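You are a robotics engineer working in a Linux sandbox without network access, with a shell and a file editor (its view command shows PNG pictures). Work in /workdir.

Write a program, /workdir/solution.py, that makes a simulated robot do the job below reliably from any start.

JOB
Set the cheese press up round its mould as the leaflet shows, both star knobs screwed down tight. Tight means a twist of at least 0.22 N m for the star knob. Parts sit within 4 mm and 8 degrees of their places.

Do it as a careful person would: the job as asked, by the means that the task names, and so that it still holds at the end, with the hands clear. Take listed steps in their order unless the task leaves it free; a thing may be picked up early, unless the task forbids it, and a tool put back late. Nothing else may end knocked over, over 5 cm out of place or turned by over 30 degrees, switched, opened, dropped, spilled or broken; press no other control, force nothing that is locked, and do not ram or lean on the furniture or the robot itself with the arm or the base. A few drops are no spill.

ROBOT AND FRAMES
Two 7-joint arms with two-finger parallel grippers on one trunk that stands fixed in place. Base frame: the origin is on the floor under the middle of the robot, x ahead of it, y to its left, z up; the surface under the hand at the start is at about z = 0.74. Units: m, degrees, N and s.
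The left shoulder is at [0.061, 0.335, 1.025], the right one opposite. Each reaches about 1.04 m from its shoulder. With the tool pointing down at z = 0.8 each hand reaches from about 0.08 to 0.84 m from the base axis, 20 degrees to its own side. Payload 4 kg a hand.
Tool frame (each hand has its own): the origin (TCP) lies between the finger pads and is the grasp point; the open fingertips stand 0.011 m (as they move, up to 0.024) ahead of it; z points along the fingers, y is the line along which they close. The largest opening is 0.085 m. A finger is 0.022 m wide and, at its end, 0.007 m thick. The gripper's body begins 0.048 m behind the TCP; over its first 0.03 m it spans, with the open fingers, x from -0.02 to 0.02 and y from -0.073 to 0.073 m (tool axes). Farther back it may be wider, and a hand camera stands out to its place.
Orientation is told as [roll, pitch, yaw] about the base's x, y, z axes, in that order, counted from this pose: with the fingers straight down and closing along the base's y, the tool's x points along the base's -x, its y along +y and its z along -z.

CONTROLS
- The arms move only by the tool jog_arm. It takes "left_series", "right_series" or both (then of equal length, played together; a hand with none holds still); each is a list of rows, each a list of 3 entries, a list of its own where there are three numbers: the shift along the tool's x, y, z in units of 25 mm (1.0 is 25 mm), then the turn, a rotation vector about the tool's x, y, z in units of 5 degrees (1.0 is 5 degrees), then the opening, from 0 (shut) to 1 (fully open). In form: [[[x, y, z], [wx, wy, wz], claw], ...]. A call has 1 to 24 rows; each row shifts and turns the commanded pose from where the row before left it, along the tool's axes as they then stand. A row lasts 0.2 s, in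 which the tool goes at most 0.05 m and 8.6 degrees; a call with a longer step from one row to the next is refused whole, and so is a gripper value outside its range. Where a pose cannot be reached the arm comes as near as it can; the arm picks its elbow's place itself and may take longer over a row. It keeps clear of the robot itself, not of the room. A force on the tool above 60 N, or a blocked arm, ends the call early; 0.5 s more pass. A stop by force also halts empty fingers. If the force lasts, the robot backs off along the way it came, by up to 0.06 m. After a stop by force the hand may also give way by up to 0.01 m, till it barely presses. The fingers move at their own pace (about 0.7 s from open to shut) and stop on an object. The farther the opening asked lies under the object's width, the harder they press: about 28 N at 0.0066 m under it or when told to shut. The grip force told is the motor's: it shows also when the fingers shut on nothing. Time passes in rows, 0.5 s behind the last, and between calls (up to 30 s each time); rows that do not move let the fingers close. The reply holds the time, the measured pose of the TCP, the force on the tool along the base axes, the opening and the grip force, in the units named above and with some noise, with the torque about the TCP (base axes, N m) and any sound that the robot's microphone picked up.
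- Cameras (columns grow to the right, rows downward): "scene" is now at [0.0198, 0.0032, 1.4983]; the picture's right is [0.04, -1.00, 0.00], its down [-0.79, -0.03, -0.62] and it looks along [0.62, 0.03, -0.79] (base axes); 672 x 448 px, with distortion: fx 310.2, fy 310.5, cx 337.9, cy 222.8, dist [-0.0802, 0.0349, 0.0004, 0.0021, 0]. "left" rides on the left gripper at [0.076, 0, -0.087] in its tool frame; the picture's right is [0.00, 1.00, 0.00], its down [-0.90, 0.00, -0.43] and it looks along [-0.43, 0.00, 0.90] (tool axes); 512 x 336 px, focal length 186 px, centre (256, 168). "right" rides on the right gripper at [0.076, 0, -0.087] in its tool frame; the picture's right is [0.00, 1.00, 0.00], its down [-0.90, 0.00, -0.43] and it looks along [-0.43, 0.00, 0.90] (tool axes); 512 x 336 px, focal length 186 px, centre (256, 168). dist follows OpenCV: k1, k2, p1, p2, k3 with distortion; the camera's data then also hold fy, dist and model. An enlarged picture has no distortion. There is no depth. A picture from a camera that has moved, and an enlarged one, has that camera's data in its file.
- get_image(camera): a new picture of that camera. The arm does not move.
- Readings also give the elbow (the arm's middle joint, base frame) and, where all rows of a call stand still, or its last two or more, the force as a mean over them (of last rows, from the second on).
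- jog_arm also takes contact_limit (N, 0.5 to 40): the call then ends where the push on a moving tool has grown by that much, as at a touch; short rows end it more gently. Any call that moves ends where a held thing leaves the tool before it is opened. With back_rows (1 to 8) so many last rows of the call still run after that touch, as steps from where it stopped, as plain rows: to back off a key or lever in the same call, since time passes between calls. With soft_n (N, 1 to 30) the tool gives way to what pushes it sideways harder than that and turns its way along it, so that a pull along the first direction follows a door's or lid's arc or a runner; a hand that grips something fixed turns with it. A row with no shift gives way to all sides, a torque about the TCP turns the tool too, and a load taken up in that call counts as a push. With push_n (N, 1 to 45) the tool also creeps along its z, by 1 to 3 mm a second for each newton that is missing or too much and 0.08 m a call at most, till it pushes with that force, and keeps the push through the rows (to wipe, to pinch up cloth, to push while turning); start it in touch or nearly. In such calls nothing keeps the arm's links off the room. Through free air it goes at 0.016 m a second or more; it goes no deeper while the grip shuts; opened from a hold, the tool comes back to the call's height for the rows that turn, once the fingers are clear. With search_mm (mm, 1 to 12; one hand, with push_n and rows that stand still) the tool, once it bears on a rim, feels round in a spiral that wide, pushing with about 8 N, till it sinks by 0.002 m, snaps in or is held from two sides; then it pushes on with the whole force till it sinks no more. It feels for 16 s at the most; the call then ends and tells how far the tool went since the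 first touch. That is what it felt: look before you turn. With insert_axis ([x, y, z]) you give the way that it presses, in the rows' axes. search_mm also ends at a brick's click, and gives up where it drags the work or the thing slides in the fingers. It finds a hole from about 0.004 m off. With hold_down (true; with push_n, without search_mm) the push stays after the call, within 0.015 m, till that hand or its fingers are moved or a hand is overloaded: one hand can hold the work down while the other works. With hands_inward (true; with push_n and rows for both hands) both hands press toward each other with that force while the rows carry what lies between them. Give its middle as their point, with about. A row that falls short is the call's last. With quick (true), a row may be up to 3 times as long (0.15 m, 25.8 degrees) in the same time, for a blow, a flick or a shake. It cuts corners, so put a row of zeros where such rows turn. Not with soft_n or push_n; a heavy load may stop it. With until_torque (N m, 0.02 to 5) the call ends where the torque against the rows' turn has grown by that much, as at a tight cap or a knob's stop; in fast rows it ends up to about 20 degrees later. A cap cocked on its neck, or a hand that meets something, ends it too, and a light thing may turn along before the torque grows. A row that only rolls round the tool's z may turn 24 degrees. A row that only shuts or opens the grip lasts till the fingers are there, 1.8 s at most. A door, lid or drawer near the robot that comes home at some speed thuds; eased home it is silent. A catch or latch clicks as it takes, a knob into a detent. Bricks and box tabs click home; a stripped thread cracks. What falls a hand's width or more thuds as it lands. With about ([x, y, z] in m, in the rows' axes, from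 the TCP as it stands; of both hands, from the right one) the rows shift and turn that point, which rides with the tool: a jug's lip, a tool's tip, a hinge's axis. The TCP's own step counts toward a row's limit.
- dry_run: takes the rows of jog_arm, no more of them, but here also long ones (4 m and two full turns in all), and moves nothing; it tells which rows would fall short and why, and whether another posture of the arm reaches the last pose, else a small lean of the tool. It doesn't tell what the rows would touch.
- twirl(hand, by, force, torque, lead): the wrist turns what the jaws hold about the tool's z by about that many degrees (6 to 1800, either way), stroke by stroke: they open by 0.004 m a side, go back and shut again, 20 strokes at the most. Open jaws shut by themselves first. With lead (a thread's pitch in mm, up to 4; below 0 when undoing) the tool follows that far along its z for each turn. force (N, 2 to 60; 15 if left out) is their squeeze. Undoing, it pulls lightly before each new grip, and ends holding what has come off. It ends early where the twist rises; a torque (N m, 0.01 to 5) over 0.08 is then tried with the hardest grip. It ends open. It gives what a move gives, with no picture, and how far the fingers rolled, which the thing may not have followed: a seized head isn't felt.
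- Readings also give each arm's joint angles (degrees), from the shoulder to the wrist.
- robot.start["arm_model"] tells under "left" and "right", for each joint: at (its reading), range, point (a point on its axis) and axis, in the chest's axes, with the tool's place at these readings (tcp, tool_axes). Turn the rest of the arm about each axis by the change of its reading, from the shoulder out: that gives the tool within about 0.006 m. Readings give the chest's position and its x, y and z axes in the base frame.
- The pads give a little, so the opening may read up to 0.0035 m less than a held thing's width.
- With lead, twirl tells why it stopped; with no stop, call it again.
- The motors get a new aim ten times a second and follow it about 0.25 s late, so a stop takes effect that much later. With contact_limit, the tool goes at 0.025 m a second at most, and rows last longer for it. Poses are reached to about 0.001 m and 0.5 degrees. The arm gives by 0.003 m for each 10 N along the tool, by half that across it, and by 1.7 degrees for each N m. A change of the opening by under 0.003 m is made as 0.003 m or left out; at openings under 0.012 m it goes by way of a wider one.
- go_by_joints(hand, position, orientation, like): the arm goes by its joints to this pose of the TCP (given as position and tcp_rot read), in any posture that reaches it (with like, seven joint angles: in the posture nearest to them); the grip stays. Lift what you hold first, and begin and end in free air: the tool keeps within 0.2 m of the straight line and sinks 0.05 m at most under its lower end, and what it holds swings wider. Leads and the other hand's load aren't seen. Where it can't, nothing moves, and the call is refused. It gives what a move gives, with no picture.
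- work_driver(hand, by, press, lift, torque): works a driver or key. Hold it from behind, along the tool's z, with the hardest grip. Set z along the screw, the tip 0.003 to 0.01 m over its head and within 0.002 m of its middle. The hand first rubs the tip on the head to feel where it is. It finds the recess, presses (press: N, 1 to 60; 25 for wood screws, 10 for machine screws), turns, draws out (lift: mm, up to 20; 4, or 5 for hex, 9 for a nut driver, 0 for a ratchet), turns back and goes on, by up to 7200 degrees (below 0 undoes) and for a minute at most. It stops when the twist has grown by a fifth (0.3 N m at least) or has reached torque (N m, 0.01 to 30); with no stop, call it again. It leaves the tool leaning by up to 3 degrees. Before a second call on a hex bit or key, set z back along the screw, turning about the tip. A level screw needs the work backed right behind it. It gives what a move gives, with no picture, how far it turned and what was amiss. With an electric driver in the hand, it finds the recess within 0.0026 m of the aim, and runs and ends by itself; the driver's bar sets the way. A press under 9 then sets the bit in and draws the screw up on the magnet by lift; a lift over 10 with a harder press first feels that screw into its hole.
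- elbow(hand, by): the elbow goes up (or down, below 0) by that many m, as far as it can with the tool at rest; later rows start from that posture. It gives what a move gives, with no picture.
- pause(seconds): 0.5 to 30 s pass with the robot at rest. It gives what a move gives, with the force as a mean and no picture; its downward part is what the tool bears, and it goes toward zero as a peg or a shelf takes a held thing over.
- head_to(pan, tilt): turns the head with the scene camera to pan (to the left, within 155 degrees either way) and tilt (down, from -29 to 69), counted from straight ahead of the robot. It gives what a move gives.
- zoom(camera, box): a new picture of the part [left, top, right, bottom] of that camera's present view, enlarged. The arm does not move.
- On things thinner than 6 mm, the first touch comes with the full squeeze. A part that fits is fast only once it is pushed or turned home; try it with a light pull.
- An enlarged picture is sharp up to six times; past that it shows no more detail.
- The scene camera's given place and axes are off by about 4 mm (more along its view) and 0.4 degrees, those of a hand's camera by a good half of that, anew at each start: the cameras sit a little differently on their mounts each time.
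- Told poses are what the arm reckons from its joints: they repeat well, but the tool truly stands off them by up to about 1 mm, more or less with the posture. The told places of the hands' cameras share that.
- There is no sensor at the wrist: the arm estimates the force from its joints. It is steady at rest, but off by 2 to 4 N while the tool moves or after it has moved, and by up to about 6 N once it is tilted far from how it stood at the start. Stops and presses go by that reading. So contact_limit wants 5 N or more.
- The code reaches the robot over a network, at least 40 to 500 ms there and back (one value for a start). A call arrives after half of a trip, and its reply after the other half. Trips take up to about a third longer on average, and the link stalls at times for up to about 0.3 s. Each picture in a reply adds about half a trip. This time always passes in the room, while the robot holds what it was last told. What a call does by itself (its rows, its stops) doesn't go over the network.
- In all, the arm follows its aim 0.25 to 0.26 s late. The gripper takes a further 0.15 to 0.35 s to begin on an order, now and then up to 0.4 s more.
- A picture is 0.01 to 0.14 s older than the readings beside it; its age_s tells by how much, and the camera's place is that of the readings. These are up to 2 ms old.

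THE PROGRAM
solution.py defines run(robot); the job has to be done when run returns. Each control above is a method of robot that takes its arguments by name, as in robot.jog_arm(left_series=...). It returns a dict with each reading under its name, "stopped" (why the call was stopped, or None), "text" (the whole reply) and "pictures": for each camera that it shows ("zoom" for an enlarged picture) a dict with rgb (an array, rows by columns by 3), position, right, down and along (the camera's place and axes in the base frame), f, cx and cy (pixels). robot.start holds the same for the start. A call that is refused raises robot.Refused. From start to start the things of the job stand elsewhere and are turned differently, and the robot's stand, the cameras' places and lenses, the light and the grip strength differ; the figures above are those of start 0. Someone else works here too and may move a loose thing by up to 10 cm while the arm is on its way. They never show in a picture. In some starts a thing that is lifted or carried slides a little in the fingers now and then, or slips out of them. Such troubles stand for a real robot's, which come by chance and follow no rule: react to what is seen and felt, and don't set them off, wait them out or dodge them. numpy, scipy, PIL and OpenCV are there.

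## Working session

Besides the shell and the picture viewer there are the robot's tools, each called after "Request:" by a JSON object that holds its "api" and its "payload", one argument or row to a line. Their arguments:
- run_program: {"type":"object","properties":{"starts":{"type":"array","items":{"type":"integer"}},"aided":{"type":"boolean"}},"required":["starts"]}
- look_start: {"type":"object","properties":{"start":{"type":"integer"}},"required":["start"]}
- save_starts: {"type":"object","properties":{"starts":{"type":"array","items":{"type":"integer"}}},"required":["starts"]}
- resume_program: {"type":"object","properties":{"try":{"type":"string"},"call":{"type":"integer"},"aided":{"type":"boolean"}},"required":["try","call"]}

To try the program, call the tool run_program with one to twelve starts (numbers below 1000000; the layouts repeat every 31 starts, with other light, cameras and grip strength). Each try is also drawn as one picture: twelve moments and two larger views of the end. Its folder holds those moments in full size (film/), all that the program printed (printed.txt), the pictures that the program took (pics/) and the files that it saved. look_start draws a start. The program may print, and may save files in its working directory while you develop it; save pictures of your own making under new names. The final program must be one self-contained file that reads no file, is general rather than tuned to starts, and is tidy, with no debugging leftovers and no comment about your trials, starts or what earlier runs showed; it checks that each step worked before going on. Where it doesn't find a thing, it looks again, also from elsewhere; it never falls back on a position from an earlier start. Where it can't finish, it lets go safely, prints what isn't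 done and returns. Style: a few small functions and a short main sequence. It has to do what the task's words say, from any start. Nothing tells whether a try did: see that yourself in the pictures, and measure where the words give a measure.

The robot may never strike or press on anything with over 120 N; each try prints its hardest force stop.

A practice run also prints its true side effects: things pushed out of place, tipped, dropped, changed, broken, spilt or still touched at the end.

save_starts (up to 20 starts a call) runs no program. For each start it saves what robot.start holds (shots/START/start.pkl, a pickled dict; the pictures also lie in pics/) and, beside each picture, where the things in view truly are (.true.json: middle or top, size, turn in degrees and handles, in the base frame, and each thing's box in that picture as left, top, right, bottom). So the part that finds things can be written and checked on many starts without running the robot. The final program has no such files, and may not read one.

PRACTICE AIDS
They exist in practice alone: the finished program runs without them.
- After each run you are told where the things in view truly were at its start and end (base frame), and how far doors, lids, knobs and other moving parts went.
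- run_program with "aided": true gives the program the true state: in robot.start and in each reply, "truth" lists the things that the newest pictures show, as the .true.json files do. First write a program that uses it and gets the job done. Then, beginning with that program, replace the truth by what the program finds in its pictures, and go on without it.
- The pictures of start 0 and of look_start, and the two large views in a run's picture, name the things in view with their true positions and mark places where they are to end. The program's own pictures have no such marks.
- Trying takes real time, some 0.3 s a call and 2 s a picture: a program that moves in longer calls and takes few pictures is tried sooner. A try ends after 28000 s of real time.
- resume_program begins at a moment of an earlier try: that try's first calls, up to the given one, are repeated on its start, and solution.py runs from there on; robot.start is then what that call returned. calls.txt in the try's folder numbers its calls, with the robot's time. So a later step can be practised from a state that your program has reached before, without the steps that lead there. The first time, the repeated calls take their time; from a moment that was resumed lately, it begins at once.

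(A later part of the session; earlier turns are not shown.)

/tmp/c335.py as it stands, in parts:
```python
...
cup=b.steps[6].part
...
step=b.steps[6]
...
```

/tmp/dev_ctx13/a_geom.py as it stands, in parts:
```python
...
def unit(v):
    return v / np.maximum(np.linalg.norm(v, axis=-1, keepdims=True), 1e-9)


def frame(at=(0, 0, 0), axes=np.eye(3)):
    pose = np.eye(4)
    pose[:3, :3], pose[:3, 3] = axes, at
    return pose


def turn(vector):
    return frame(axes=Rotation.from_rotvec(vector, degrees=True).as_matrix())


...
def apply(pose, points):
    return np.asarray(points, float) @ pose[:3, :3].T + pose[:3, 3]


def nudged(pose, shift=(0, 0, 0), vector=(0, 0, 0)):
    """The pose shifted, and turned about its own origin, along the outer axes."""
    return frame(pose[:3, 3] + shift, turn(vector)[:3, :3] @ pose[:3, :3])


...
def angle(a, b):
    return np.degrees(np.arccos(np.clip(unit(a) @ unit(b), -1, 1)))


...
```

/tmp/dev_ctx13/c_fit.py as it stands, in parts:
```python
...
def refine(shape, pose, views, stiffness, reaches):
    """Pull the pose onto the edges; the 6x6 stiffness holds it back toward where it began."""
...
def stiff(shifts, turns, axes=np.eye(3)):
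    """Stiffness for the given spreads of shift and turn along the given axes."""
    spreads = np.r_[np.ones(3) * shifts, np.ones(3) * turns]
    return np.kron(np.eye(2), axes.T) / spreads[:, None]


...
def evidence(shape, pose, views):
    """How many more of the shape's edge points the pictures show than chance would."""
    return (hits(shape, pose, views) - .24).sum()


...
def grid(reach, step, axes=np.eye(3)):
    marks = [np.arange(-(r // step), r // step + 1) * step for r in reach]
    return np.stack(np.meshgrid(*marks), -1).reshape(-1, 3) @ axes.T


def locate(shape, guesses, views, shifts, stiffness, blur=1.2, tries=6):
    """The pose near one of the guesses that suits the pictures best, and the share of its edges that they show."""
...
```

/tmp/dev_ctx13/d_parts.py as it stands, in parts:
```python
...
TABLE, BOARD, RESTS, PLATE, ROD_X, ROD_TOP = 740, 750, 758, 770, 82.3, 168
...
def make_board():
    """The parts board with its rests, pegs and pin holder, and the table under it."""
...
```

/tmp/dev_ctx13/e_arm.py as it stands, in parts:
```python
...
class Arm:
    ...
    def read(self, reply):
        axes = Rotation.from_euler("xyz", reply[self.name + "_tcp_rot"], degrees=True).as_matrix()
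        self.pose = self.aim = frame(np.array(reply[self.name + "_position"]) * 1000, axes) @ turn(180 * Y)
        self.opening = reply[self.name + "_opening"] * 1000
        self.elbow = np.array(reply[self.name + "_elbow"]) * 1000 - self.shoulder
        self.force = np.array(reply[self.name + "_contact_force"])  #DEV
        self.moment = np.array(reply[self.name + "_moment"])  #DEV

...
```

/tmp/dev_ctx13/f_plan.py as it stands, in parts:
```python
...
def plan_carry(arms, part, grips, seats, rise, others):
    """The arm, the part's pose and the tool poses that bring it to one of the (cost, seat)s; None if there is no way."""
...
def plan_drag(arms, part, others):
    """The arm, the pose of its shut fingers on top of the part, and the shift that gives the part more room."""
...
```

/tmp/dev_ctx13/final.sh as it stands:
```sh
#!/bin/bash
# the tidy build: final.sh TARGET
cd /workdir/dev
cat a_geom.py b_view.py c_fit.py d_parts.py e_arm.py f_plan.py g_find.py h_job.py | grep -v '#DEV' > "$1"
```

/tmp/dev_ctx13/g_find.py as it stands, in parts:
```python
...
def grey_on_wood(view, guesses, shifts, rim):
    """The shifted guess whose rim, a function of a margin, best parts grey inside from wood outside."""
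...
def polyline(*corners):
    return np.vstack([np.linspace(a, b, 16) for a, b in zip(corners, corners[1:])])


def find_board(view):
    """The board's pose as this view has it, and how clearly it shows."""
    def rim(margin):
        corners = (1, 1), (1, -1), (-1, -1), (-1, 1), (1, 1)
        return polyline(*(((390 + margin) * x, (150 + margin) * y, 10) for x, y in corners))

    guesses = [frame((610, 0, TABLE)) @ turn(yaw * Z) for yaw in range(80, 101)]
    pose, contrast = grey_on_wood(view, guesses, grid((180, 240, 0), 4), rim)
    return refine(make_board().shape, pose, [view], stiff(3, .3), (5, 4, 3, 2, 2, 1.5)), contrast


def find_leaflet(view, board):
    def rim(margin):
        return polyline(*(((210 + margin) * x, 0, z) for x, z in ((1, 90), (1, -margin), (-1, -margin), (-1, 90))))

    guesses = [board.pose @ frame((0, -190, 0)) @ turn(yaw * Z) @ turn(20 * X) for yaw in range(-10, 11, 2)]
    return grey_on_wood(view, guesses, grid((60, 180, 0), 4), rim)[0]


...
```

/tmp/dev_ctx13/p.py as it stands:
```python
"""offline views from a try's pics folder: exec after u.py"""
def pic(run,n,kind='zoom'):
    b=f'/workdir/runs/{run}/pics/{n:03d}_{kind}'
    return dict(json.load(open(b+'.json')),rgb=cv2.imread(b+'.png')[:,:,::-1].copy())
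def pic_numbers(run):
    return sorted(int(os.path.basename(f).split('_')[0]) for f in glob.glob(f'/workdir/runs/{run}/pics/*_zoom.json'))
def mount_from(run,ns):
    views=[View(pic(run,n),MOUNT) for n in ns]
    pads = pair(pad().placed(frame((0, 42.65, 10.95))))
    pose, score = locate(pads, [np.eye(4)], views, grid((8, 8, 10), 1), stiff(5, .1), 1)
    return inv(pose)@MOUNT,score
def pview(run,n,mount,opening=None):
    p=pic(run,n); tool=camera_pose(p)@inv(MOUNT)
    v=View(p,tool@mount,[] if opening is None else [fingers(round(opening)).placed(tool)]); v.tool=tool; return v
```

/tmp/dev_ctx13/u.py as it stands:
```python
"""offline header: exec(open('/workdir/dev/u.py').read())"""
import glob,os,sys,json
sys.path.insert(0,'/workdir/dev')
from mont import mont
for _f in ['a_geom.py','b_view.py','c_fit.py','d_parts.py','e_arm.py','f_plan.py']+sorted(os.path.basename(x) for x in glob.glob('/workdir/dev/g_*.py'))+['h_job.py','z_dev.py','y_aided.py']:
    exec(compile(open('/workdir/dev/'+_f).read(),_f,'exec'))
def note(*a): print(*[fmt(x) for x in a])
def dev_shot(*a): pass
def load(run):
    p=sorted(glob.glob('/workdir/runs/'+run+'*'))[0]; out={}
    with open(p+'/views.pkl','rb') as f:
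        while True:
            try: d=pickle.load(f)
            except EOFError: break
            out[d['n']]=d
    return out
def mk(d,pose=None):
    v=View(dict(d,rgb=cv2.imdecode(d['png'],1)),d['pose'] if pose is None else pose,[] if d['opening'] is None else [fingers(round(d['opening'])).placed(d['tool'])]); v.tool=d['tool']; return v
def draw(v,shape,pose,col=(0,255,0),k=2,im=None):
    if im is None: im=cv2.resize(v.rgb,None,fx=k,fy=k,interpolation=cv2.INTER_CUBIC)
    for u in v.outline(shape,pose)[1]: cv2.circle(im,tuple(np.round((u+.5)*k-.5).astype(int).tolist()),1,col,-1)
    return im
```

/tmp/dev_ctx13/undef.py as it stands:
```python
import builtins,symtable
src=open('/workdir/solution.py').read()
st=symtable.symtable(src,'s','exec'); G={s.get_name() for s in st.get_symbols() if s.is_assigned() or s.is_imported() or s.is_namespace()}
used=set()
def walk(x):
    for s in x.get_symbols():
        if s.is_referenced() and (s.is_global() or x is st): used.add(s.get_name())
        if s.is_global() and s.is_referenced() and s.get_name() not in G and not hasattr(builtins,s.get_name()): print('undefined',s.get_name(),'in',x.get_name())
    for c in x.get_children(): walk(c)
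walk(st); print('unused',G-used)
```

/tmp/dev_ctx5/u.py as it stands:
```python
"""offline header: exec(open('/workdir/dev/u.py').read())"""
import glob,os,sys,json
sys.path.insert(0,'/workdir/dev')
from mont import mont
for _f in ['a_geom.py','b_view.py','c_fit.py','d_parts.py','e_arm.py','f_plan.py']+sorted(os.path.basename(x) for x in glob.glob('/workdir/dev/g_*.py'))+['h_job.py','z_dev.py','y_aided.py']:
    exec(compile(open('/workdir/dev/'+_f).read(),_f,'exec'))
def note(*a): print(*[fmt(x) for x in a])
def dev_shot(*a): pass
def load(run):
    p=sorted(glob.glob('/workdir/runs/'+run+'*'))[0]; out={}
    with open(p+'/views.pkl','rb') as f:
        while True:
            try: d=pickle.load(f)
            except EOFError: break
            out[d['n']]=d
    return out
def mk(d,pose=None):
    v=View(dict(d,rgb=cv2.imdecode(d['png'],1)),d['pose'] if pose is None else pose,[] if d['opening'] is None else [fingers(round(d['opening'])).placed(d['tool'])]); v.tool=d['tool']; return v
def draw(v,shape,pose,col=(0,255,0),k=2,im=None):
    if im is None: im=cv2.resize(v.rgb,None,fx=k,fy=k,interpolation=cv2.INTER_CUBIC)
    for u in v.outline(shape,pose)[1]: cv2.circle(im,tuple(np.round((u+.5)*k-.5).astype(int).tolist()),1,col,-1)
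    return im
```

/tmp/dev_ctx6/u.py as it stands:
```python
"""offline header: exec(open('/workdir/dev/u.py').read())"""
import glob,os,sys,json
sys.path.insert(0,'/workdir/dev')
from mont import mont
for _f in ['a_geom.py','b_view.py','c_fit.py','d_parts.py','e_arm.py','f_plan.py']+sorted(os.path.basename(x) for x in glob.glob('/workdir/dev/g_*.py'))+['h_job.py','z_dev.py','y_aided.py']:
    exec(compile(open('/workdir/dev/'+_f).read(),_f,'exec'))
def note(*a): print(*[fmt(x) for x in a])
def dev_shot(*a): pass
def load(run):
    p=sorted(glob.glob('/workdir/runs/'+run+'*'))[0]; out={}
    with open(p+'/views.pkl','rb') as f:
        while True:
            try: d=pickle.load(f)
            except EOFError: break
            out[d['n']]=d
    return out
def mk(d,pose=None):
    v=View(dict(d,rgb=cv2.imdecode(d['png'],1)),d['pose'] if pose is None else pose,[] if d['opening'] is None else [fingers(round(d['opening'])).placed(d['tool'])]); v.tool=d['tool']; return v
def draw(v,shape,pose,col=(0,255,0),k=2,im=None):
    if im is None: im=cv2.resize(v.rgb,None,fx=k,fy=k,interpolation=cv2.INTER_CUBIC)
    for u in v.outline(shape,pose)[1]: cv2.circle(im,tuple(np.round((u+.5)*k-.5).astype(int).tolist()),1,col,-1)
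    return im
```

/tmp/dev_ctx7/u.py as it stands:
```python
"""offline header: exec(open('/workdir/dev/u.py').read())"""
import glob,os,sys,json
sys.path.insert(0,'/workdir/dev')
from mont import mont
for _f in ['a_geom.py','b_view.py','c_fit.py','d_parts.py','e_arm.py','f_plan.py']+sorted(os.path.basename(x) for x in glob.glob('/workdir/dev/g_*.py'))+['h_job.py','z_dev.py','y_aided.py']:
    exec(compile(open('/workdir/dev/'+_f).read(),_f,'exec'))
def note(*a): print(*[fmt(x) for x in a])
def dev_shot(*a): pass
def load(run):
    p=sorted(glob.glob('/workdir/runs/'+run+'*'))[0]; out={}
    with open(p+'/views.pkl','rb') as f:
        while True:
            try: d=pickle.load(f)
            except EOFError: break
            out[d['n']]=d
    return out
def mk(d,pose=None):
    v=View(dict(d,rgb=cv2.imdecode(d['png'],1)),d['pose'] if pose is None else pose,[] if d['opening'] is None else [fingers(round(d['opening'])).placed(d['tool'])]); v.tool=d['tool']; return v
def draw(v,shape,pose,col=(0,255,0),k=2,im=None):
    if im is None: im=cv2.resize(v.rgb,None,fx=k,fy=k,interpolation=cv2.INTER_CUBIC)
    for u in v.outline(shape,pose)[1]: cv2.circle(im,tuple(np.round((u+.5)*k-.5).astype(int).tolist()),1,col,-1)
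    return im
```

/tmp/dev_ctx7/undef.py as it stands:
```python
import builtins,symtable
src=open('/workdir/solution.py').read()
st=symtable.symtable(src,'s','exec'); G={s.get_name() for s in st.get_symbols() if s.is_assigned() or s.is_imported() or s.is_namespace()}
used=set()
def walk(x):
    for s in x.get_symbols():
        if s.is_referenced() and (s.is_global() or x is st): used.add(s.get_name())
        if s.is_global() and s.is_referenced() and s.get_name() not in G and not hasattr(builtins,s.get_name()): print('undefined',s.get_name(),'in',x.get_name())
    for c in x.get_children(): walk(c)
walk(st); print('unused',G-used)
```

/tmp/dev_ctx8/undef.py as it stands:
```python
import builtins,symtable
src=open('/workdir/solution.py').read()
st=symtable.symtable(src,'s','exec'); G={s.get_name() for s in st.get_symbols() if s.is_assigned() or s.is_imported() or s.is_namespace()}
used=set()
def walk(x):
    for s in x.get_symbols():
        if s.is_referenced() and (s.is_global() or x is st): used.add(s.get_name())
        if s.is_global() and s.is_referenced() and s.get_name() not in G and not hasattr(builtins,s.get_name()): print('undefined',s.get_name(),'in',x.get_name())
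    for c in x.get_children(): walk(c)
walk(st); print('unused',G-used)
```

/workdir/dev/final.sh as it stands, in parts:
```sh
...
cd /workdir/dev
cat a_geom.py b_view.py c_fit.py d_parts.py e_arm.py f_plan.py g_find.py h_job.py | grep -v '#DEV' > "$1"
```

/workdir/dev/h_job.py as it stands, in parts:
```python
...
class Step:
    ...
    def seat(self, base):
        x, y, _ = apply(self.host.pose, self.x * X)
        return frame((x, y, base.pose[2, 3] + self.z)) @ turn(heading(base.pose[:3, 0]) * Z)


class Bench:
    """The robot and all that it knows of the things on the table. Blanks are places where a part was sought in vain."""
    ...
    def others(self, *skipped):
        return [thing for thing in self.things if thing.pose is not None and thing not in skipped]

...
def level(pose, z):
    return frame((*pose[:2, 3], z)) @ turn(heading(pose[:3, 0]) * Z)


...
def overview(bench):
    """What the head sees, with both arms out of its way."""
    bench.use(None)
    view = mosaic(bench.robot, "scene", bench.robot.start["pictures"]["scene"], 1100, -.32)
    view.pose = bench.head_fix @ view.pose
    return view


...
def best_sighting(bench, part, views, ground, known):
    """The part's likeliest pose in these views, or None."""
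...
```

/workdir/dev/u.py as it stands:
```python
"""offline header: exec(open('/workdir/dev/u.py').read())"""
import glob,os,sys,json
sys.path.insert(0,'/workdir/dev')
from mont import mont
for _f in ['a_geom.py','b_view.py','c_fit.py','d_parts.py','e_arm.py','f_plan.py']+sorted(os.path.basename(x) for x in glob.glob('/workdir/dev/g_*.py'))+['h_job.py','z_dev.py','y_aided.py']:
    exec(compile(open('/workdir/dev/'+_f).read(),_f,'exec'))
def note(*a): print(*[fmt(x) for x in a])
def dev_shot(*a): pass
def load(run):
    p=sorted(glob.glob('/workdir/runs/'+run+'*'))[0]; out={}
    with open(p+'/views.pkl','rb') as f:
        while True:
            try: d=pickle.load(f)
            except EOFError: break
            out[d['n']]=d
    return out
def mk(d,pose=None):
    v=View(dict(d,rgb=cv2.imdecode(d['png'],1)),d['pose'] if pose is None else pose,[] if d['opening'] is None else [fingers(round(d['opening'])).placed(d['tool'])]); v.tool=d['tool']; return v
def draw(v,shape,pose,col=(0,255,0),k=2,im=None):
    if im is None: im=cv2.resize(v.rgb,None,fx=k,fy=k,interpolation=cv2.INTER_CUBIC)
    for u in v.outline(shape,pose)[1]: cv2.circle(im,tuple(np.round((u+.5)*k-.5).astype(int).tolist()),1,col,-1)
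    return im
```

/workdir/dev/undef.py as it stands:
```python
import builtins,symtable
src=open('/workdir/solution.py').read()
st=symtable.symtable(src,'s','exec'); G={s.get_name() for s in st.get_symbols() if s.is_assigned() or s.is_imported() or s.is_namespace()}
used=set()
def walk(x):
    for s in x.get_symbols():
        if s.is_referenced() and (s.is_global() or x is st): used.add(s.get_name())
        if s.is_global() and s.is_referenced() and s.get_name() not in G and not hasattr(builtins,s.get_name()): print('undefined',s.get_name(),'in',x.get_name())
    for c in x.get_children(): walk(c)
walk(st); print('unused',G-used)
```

View /tmp/m.png

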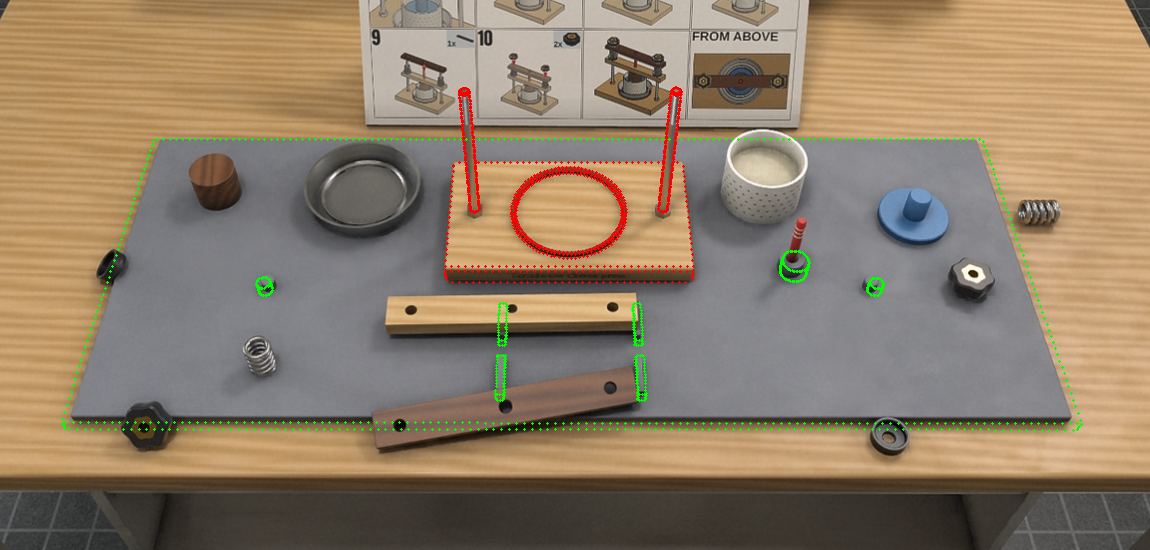

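View /tmp/m2.png

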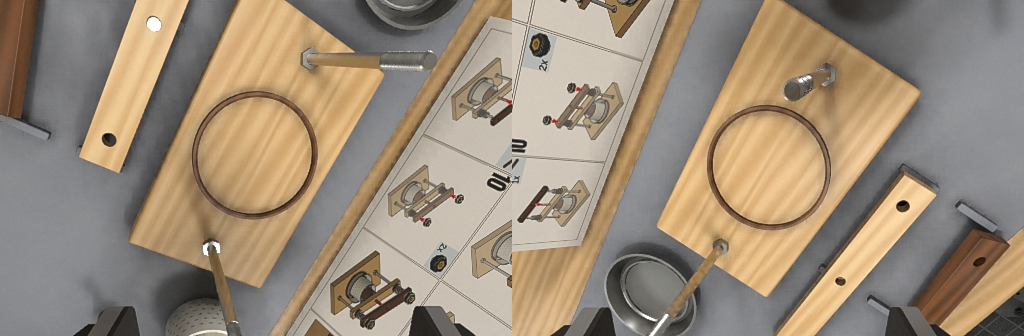

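```bash
cd /workdir; ls -d runs/*/pics | wc -l; nproc; cat > /tmp/bd.py <<'E'
exec(open('/workdir/dev/u.py').read()); exec(open('/workdir/dev/p.py').read())
def note(*a): pass
from multiprocessing import Pool
def overview_of(run):
    class FR:
        class Refused(Exception): pass
        def __init__(s):
            s.start=pickle.load(open('/workdir/shots/0/start.pkl','rb')); s.q=[]
        def zoom(s,camera,box): return {'pictures':{'zoom':pic(run,s.q.pop(0))}}
    r=FR(); b=Bench(r)
    r.q=[n for n in pic_numbers(run)[:20] if pic(run,n)['position'][2]>1.4][:6]
    return b,overview(b)
def one(run):
    b,view=overview_of(run)
    def rim(margin):
        corners = (1, 1), (1, -1), (-1, -1), (-1, 1), (1, 1)
        return polyline(*(((390 + margin) * x, (150 + margin) * y, 10) for x, y in corners))
    guesses = [frame((610, 0, TABLE)) @ turn(yaw * Z) for yaw in range(80, 101)]
    pose, contrast = grey_on_wood(view, guesses, grid((180, 240, 0), 4), rim)
    shape=make_board().shape; sight=unit(pose[:3,3]-view.pose[:3,3]); out=[]
    for d in (0,-20,-10,10,20):
        p=refine(shape, nudged(pose,d*sight), [view], stiff(3, .3), (5, 4, 3, 2, 2, 1.5))
        out.append('%d:%.0f,%.0f,%.0f e%.0f'%(d,*p[:3,3],evidence(shape,p,[view])))
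    return run+' '+' | '.join(out)
if __name__=='__main__':
    runs=[p.split('/')[-2] for p in sorted(glob.glob('/workdir/runs/*/pics')) if len(glob.glob(p+'/*zoom.png'))>12]
    with Pool(4) as P:
        for l in P.imap(one,runs): print(l,flush=True)
E
time OMP_NUM_THREADS=1 python3 /tmp/bd.py
```

```text
23
2
041_start284 0:693,63,739 e236 | -20:676,60,754 e-30 | -10:683,58,747 e-110 | 10:693,63,739 e235 | 20:700,61,731 e118
041_start289 0:541,-112,736 e-0 | -20:529,-111,751 e-35 | -10:534,-111,745 e-29 | 10:543,-112,734 e203 | 20:545,-114,731 e146
041_start290 0:676,83,740 e-22 | -20:667,79,754 e-99 | -10:672,80,744 e-28 | 10:685,82,732 e-124 | 20:694,84,722 e62
041_start300 0:696,0,744 e232 | -20:688,2,752 e-55 | -10:695,0,744 e232 | 10:700,-1,740 e160 | 20:707,-1,731 e75
041_start303 0:632,-17,738 e1 | -20:621,-17,750 e-53 | -10:625,-17,745 e-47 | 10:638,-18,733 e137 | 20:638,-18,732 e195
041_start304 0:595,-5,744 e191 | -20:589,-5,752 e-68 | -10:595,-5,744 e189 | 10:598,-6,740 e64 | 20:608,-5,728 e-82
041_start307 0:650,-40,733 e197 | -20:634,-40,755 e-143 | -10:643,-40,744 e-5 | 10:650,-40,733 e202 | 20:652,-40,731 e153
041_start308 0:551,-12,738 e-27 | -20:541,-12,753 e-37 | -10:545,-12,747 e-36 | 10:556,-11,735 e216 | 20:557,-12,733 e171
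042_start310 0:593,-9,737 e-5 | -20:580,-9,752 e-32 | -10:584,-9,747 e-15 | 10:595,-9,736 e53 | 20:597,-8,733 e112
042_start312 0:577,-35,737 e202 | -20:563,-35,755 e-100 | -10:570,-33,744 e24 | 10:577,-35,737 e201 | 20:580,-36,732 e107
042_start315 0:695,61,739 e252 | -20:683,62,751 e-47 | -10:695,61,740 e233 | 10:695,61,739 e256 | 20:703,61,730 e114
042_start320 0:542,-109,733 e221 | -20:527,-107,756 e-102 | -10:534,-106,744 e-81 | 10:542,-109,733 e221 | 20:543,-110,731 e178
042_start321 0:704,91,739 e221 | -20:692,92,751 e-41 | -10:702,91,741 e181 | 10:704,91,739 e222 | 20:710,92,732 e83
042_start324 0:585,-3,740 e186 | -20:579,-2,751 e-13 | -10:585,-3,740 e181 | 10:585,-3,740 e181 | 20:599,-4,725 e-10
042_start327 0:597,34,743 e250 | -20:585,34,756 e-3 | -10:597,34,744 e225 | 10:600,36,739 e137 | 20:609,37,724 e6
042_start331 0:702,-2,741 e221 | -20:694,-0,749 e98 | -10:702,-2,741 e219 | 10:702,-2,741 e221 | 20:711,0,731 e73
042_start334 0:647,-23,742 e147 | -20:634,-23,755 e-35 | -10:642,-24,746 e-33 | 10:648,-23,741 e185 | 20:658,-25,726 e-16
042_start335 0:584,-15,738 e-25 | -20:570,-15,755 e-155 | -10:578,-15,744 e-95 | 10:590,-15,730 e-0 | 20:592,-15,727 e2
042_start338 0:646,-43,741 e197 | -20:635,-42,752 e-106 | -10:645,-43,741 e191 | 10:646,-43,740 e192 | 20:655,-47,729 e-19
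042_start340 0:594,-15,735 e-81 | -20:579,-15,754 e-132 | -10:585,-17,745 e-39 | 10:598,-14,731 e17 | 20:598,-14,731 e231
real	0m31.577s
user	0m58.107s
sys	0m2.722s
```

```bash
cd /workdir; cat > /tmp/bd2.py <<'E'
exec(open('/tmp/bd.py').read().split("def one")[0])
def one(run):
    b,view=overview_of(run)
    def rim(margin):
        corners = (1, 1), (1, -1), (-1, -1), (-1, 1), (1, 1)
        return polyline(*(((390 + margin) * x, (150 + margin) * y, 10) for x, y in corners))
    guesses = [frame((610, 0, TABLE)) @ turn(yaw * Z) for yaw in range(80, 101)]
    pose, contrast = grey_on_wood(view, guesses, grid((180, 240, 0), 4), rim)
    shape=make_board().shape; sight=unit(pose[:3,3]-view.pose[:3,3]); out=[]
    t=time.process_time()
    ps=[refine(shape, nudged(pose,d*sight), [view], stiff(10, 1), (5, 4, 3, 2, 2, 1.5)) for d in range(-15,31,5)]
    out=[round(evidence(shape,p,[view])) for p in ps]
    p=refine(shape,ps[np.argmax(out)],[view],stiff(10,1),(3,3,2,2,1.5,1.5))
    e=evidence(shape,p,[view]); t=time.process_time()-t
    b.board.pose=level(p,TABLE); view.pose=b.board.pose@inv(p)@view.pose
    b.leaflet.pose=find_leaflet(view,b.board)
    s=best_sighting(b, b.base, [view], b.board, [b.leaflet])
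    return run+' %s -> %s tilt %.1f e%.0f t%.1f base %s'%(out,p[:3,3].round(),angle(p[:3,2],Z),e,t,apply(inv(b.board.pose),s[:3,3]).round(1))
if __name__=='__main__':
    runs=[p.split('/')[-2] for p in sorted(glob.glob('/workdir/runs/*/pics')) if len(glob.glob(p+'/*zoom.png'))>12]
    with Pool(2) as P:
        for l in P.imap(one,runs): print(l,flush=True)
E
time OMP_NUM_THREADS=1 python3 /tmp/bd2.py
```

```text
041_start284 [-37, -71, 236, 236, 237, 237, 238, 237, 226, 110] -> [693.  63. 739.] tilt 0.5 e235 t2.4 base [  0.3 -43.    8.3]
041_start289 [-33, -29, -5, 5, 202, 203, 203, 204, 204, 107] -> [ 543. -112.  734.] tilt 0.4 e204 t2.4 base [ -0.1 -41.3   9.8]
041_start290 [-95, -28, -27, -29, -16, -74, 55, 70, 70, 75] -> [702.  84. 713.] tilt 0.6 e73 t2.3 base [  7.8 -35.9  16.6]
041_start300 [233, 233, 233, 234, 234, 234, 195, 162, 87, -106] -> [695.   0. 744.] tilt 0.3 e234 t2.2 base [  0.  -42.    9.1]
041_start303 [-35, -58, -7, 6, 20, 168, 201, 196, 198, 116] -> [638. -18. 733.] tilt 0.5 e202 t2.4 base [ -0.1 -41.9   9. ]
041_start304 [188, 189, 189, 190, 190, 151, 20, -25, -45, -9] -> [595.  -5. 744.] tilt 0.2 e191 t2.3 base [ -0.  -41.7   9.2]
041_start307 [-112, 140, 200, 202, 203, 202, 203, 200, 17, 6] -> [650. -40. 733.] tilt 0.3 e201 t2.4 base [ -0.1 -41.7   9.2]
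041_start308 [-33, -34, -27, -5, 216, 217, 217, 217, 194, 129] -> [556. -11. 735.] tilt 0.1 e216 t2.4 base [  0.  -41.6   9. ]
042_start310 [-16, -14, -9, -3, 51, 85, 169, 173, 96, 57] -> [595.  -9. 736.] tilt 0.3 e175 t2.4 base [ -0.  -42.    8.8]
042_start312 [-13, 25, 203, 203, 204, 204, 205, 204, 139, -32] -> [577. -35. 737.] tilt 0.4 e203 t2.3 base [  0.  -41.6   9.2]
042_start315 [104, 252, 252, 253, 253, 252, 252, 253, 161, 84] -> [695.  61. 739.] tilt 0.3 e251 t2.4 base [  0.3 -42.7   8.4]
042_start320 [-93, -29, 222, 222, 221, 221, 222, 222, 220, -1] -> [ 542. -109.  733.] tilt 0.5 e220 t2.5 base [ -0.3 -41.3   9.4]
042_start321 [84, 220, 222, 221, 221, 221, 223, 222, 54, -102] -> [704.  91. 739.] tilt 0.5 e222 t2.4 base [  0.1 -42.7   8.5]
042_start324 [185, 187, 187, 188, 187, 188, -1, -15, -12, -5] -> [585.  -3. 740.] tilt 0.1 e186 t2.3 base [ 71.4 -70.8   8.8]
042_start327 [11, 85, 250, 250, 250, 247, 97, 80, 83, -110] -> [597.  34. 744.] tilt 0.1 e248 t2.3 base [-27.  -43.8   9. ]
042_start331 [221, 221, 221, 221, 221, 221, 221, 122, -50, -125] -> [702.  -2. 741.] tilt 0.2 e220 t2.3 base [  0.1 -42.1   9. ]
042_start334 [-32, -37, 19, 148, 201, 201, 202, 86, -10, -21] -> [647. -23. 742.] tilt 0.1 e202 t2.3 base [  0.  -41.5   9.5]
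042_start335 [-105, -50, -39, -20, 1, 6, 5, 2, 146, 174] -> [595. -15. 727.] tilt 0.7 e173 t2.3 base [  0.2 -41.5   9.2]
042_start338 [81, 197, 197, 197, 197, 197, 199, 128, -78, -77] -> [646. -43. 741.] tilt 0.2 e196 t2.4 base [ -0.  -41.8   9.2]
042_start340 [-28, -27, -1, -16, 8, 14, 210, 233, 234, 220] -> [598. -14. 732.] tilt 0.5 e233 t2.4 base [  0.  -41.5   9.5]
real	1m35.008s
user	2m58.721s
sys	0m1.509s
```

```bash
cd /workdir; python3 - <<'E'
s=open('/tmp/bd2.py').read()
a=s[s.index("    ps=[refine"):s.index("    e=evidence")]
s=s.replace(a,"""    p,out=locate(shape,[pose@turn(by*Z) for by in (0,-.5,.5,-1,1)],[view],grid((24,9,21),1.5),stiff(10,1),2,12)
    out=round(out,2)
""")
open('/tmp/bd3.py','w').write(s)
E
time OMP_NUM_THREADS=1 python3 /tmp/bd3.py
```

```text
041_start284 0.48 -> [693.  63. 739.] tilt 0.5 e238 t3.6 base [  0.3 -42.8   8.5]
041_start289 0.45 -> [ 543. -112.  734.] tilt 0.4 e202 t3.8 base [ -0.2 -41.4   9.6]
041_start290 0.47 -> [692.  92. 725.] tilt 0.5 e223 t3.8 base [  0.3 -42.1   9. ]
041_start300 0.48 -> [695.   0. 744.] tilt 0.3 e232 t3.8 base [  0.  -41.9   9.2]
041_start303 0.44 -> [638. -18. 733.] tilt 0.5 e200 t3.8 base [  0.1 -41.9   9. ]
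041_start304 0.44 -> [595.  -5. 744.] tilt 0.2 e189 t3.8 base [ -0.  -41.7   9.2]
041_start307 0.44 -> [650. -40. 733.] tilt 0.3 e199 t3.8 base [ -0.1 -41.7   9.2]
041_start308 0.46 -> [556. -11. 735.] tilt 0.1 e214 t3.8 base [  0.  -41.6   9.1]
042_start310 0.42 -> [595.  -9. 736.] tilt 0.3 e173 t3.9 base [  0.1 -42.    8.8]
042_start312 0.45 -> [577. -35. 737.] tilt 0.4 e201 t3.9 base [  0.  -41.7   9.2]
042_start315 0.49 -> [695.  61. 739.] tilt 0.3 e250 t3.7 base [  0.3 -42.8   8.4]
042_start320 0.47 -> [ 542. -109.  733.] tilt 0.5 e220 t3.8 base [ -0.3 -41.3   9.4]
042_start321 0.47 -> [704.  91. 739.] tilt 0.5 e223 t3.8 base [  0.2 -42.7   8.5]
042_start324 0.43 -> [585.  -3. 740.] tilt 0.1 e186 t3.7 base [ 71.4 -70.9   8.8]
042_start327 0.5 -> [597.  34. 744.] tilt 0.1 e248 t3.9 base [-27.  -43.8   9. ]
042_start331 0.47 -> [702.  -2. 741.] tilt 0.2 e219 t3.6 base [  0.1 -42.2   9. ]
042_start334 0.44 -> [647. -23. 742.] tilt 0.1 e199 t3.8 base [  0.1 -41.6   9.5]
042_start335 0.42 -> [595. -15. 727.] tilt 0.7 e173 t3.7 base [  0.2 -41.6   9.2]
042_start338 0.44 -> [646. -43. 741.] tilt 0.2 e196 t3.8 base [ -0.  -41.8   9.2]
042_start340 0.48 -> [598. -14. 732.] tilt 0.5 e233 t3.7 base [  0.  -41.5   9.4]
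real	1m48.723s
user	3m26.808s
sys	0m1.807s
```

```bash
cd /workdir/dev; python3 - <<'E'
s=open('g_find.py').read()
a="""    return refine(make_board().shape, pose, [view], stiff(3, .3), (5, 4, 3, 2, 2, 1.5)), contrast
"""
b="""    guesses = [pose @ turn(by * Z) for by in (0, -.5, .5, -1, 1)]
    return locate(make_board().shape, guesses, [view], grid((24, 9, 24), 1.5), stiff(10, 1), 2, 12)[0], contrast
"""
assert a in s
open('g_find.py','w').write(s.replace(a,b))
E
cat >> /tmp/c335.py <<'E'
p0=b.board.pose.copy()
for dx in (-1,-2,-3,-4,-6,-8):
    b.board.pose=nudged(p0,dx*X); t=time.time()
    print(dx,apply(inv(b.board.pose),cup.middle),plan_carry(b.arms,cup,cup.grips,[(0,step.seat(b.base))],step.mouth-step.z+30,b.others(cup)) is not None)
    d=plan_drag(b.arms,cup,b.others(cup)); print('  drag',d and d[2],time.time()-t)
E
time OMP_NUM_THREADS=1 python3 /tmp/c335.py
```

```text
seen [594.6  -14.76 726.9 ]
  survey base [(1.13, [636.0, -14.0, 833.0], 0)]
sighted [636.17 -14.6  750.  ] [0.5432, 0.0201, 1.0684]
  base 0.33 [-0.89  7.13  0.   -0.   -0.    0.31] 24
  base 0.33 [-0.87  7.1   0.   -0.   -0.    0.33] 8
board [593.73  -7.65 740.  ] 89.9149299427576 base [635.3  -7.5 750. ]
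  survey dark bar [(1.13, [447.0, 43.0, 759.0], 29)]
  survey pin [(0.84, [592.0, -199.0, 782.0], 2)]
  survey knob [(0.88, [569.0, -346.0, 760.0], 2)]
  survey knob [(0.74, [427.0, 317.0, 758.0], 16)]
  survey spring cup [(0.91, [430.0, -254.0, 744.0], 0)]
  survey spring [(0.9, [490.0, 240.0, 762.0], 3)]
  survey spring [(0.7, [654.0, -433.0, 749.0], 90)]
  ends [(1, 0.7, 294), (178, 0.45, 57)]
[ 431.71 -255.62  740.44] 0.5248124105362733 0.7023326034518561
cup in board [-248.21  161.66    5.  ]
plan spring cup 3.98 (right 12.00 12.00 -0.09 120.18)
True
(<__main__.Arm object at 0x7f7a939f0190>, array([[   0.98,    0.  ,   -0.21,  434.05],
       [   0.  ,   -1.  ,   -0.  , -255.62],
       [  -0.21,    0.  ,   -0.98,  776.97],
       [   0.  ,    0.  ,    0.  ,    1.  ]]), array([-22.,   0.,   0.]))
plan spring cup 4.32 (right 12.00 12.00 -0.09 120.18)
-1 [-248.21  160.66    5.  ] True
  drag [-22.   0.   0.] 2.598977565765381
plan spring cup 4.68 (right 22.00 22.00 -0.09 -74.82)
-2 [-248.21  159.66    5.  ] True
  drag [-22.   0.   0.] 2.526388645172119
plan spring cup inf None
-3 [-248.21  158.66    5.  ] False
  drag [-22.   0.   0.] 3.533998727798462
plan spring cup inf None
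-4 [-248.2   157.66    5.  ] False
  drag [-22.   0.   0.] 3.466256618499756
plan spring cup inf None
-6 [-248.2   155.66    5.  ] False
  drag [-22.   0.   0.] 3.4818055629730225
plan spring cup inf None
-8 [-248.2   153.66    5.  ] False
  drag [-22.   0.   0.] 3.4565820693969727
real	1m8.715s
user	1m8.586s
sys	0m0.552s
```

```bash
cd /workdir/dev; ./final.sh /workdir/solution.py; cd /workdir; python3 dev/undef.py; python3 -m py_compile solution.py; diff solution.py /tmp/sol_final2.py; cp solution.py dev/sol_final3.txt
```

```text
unused {'run'}
925,926c925
<     guesses = [pose @ turn(by * Z) for by in (0, -.5, .5, -1, 1)]
<     return locate(make_board().shape, guesses, [view], grid((24, 9, 24), 1.5), stiff(10, 1), 2, 12)[0], contrast
---
>     return refine(make_board().shape, pose, [view], stiff(3, .3), (5, 4, 3, 2, 2, 1.5)), contrast
```

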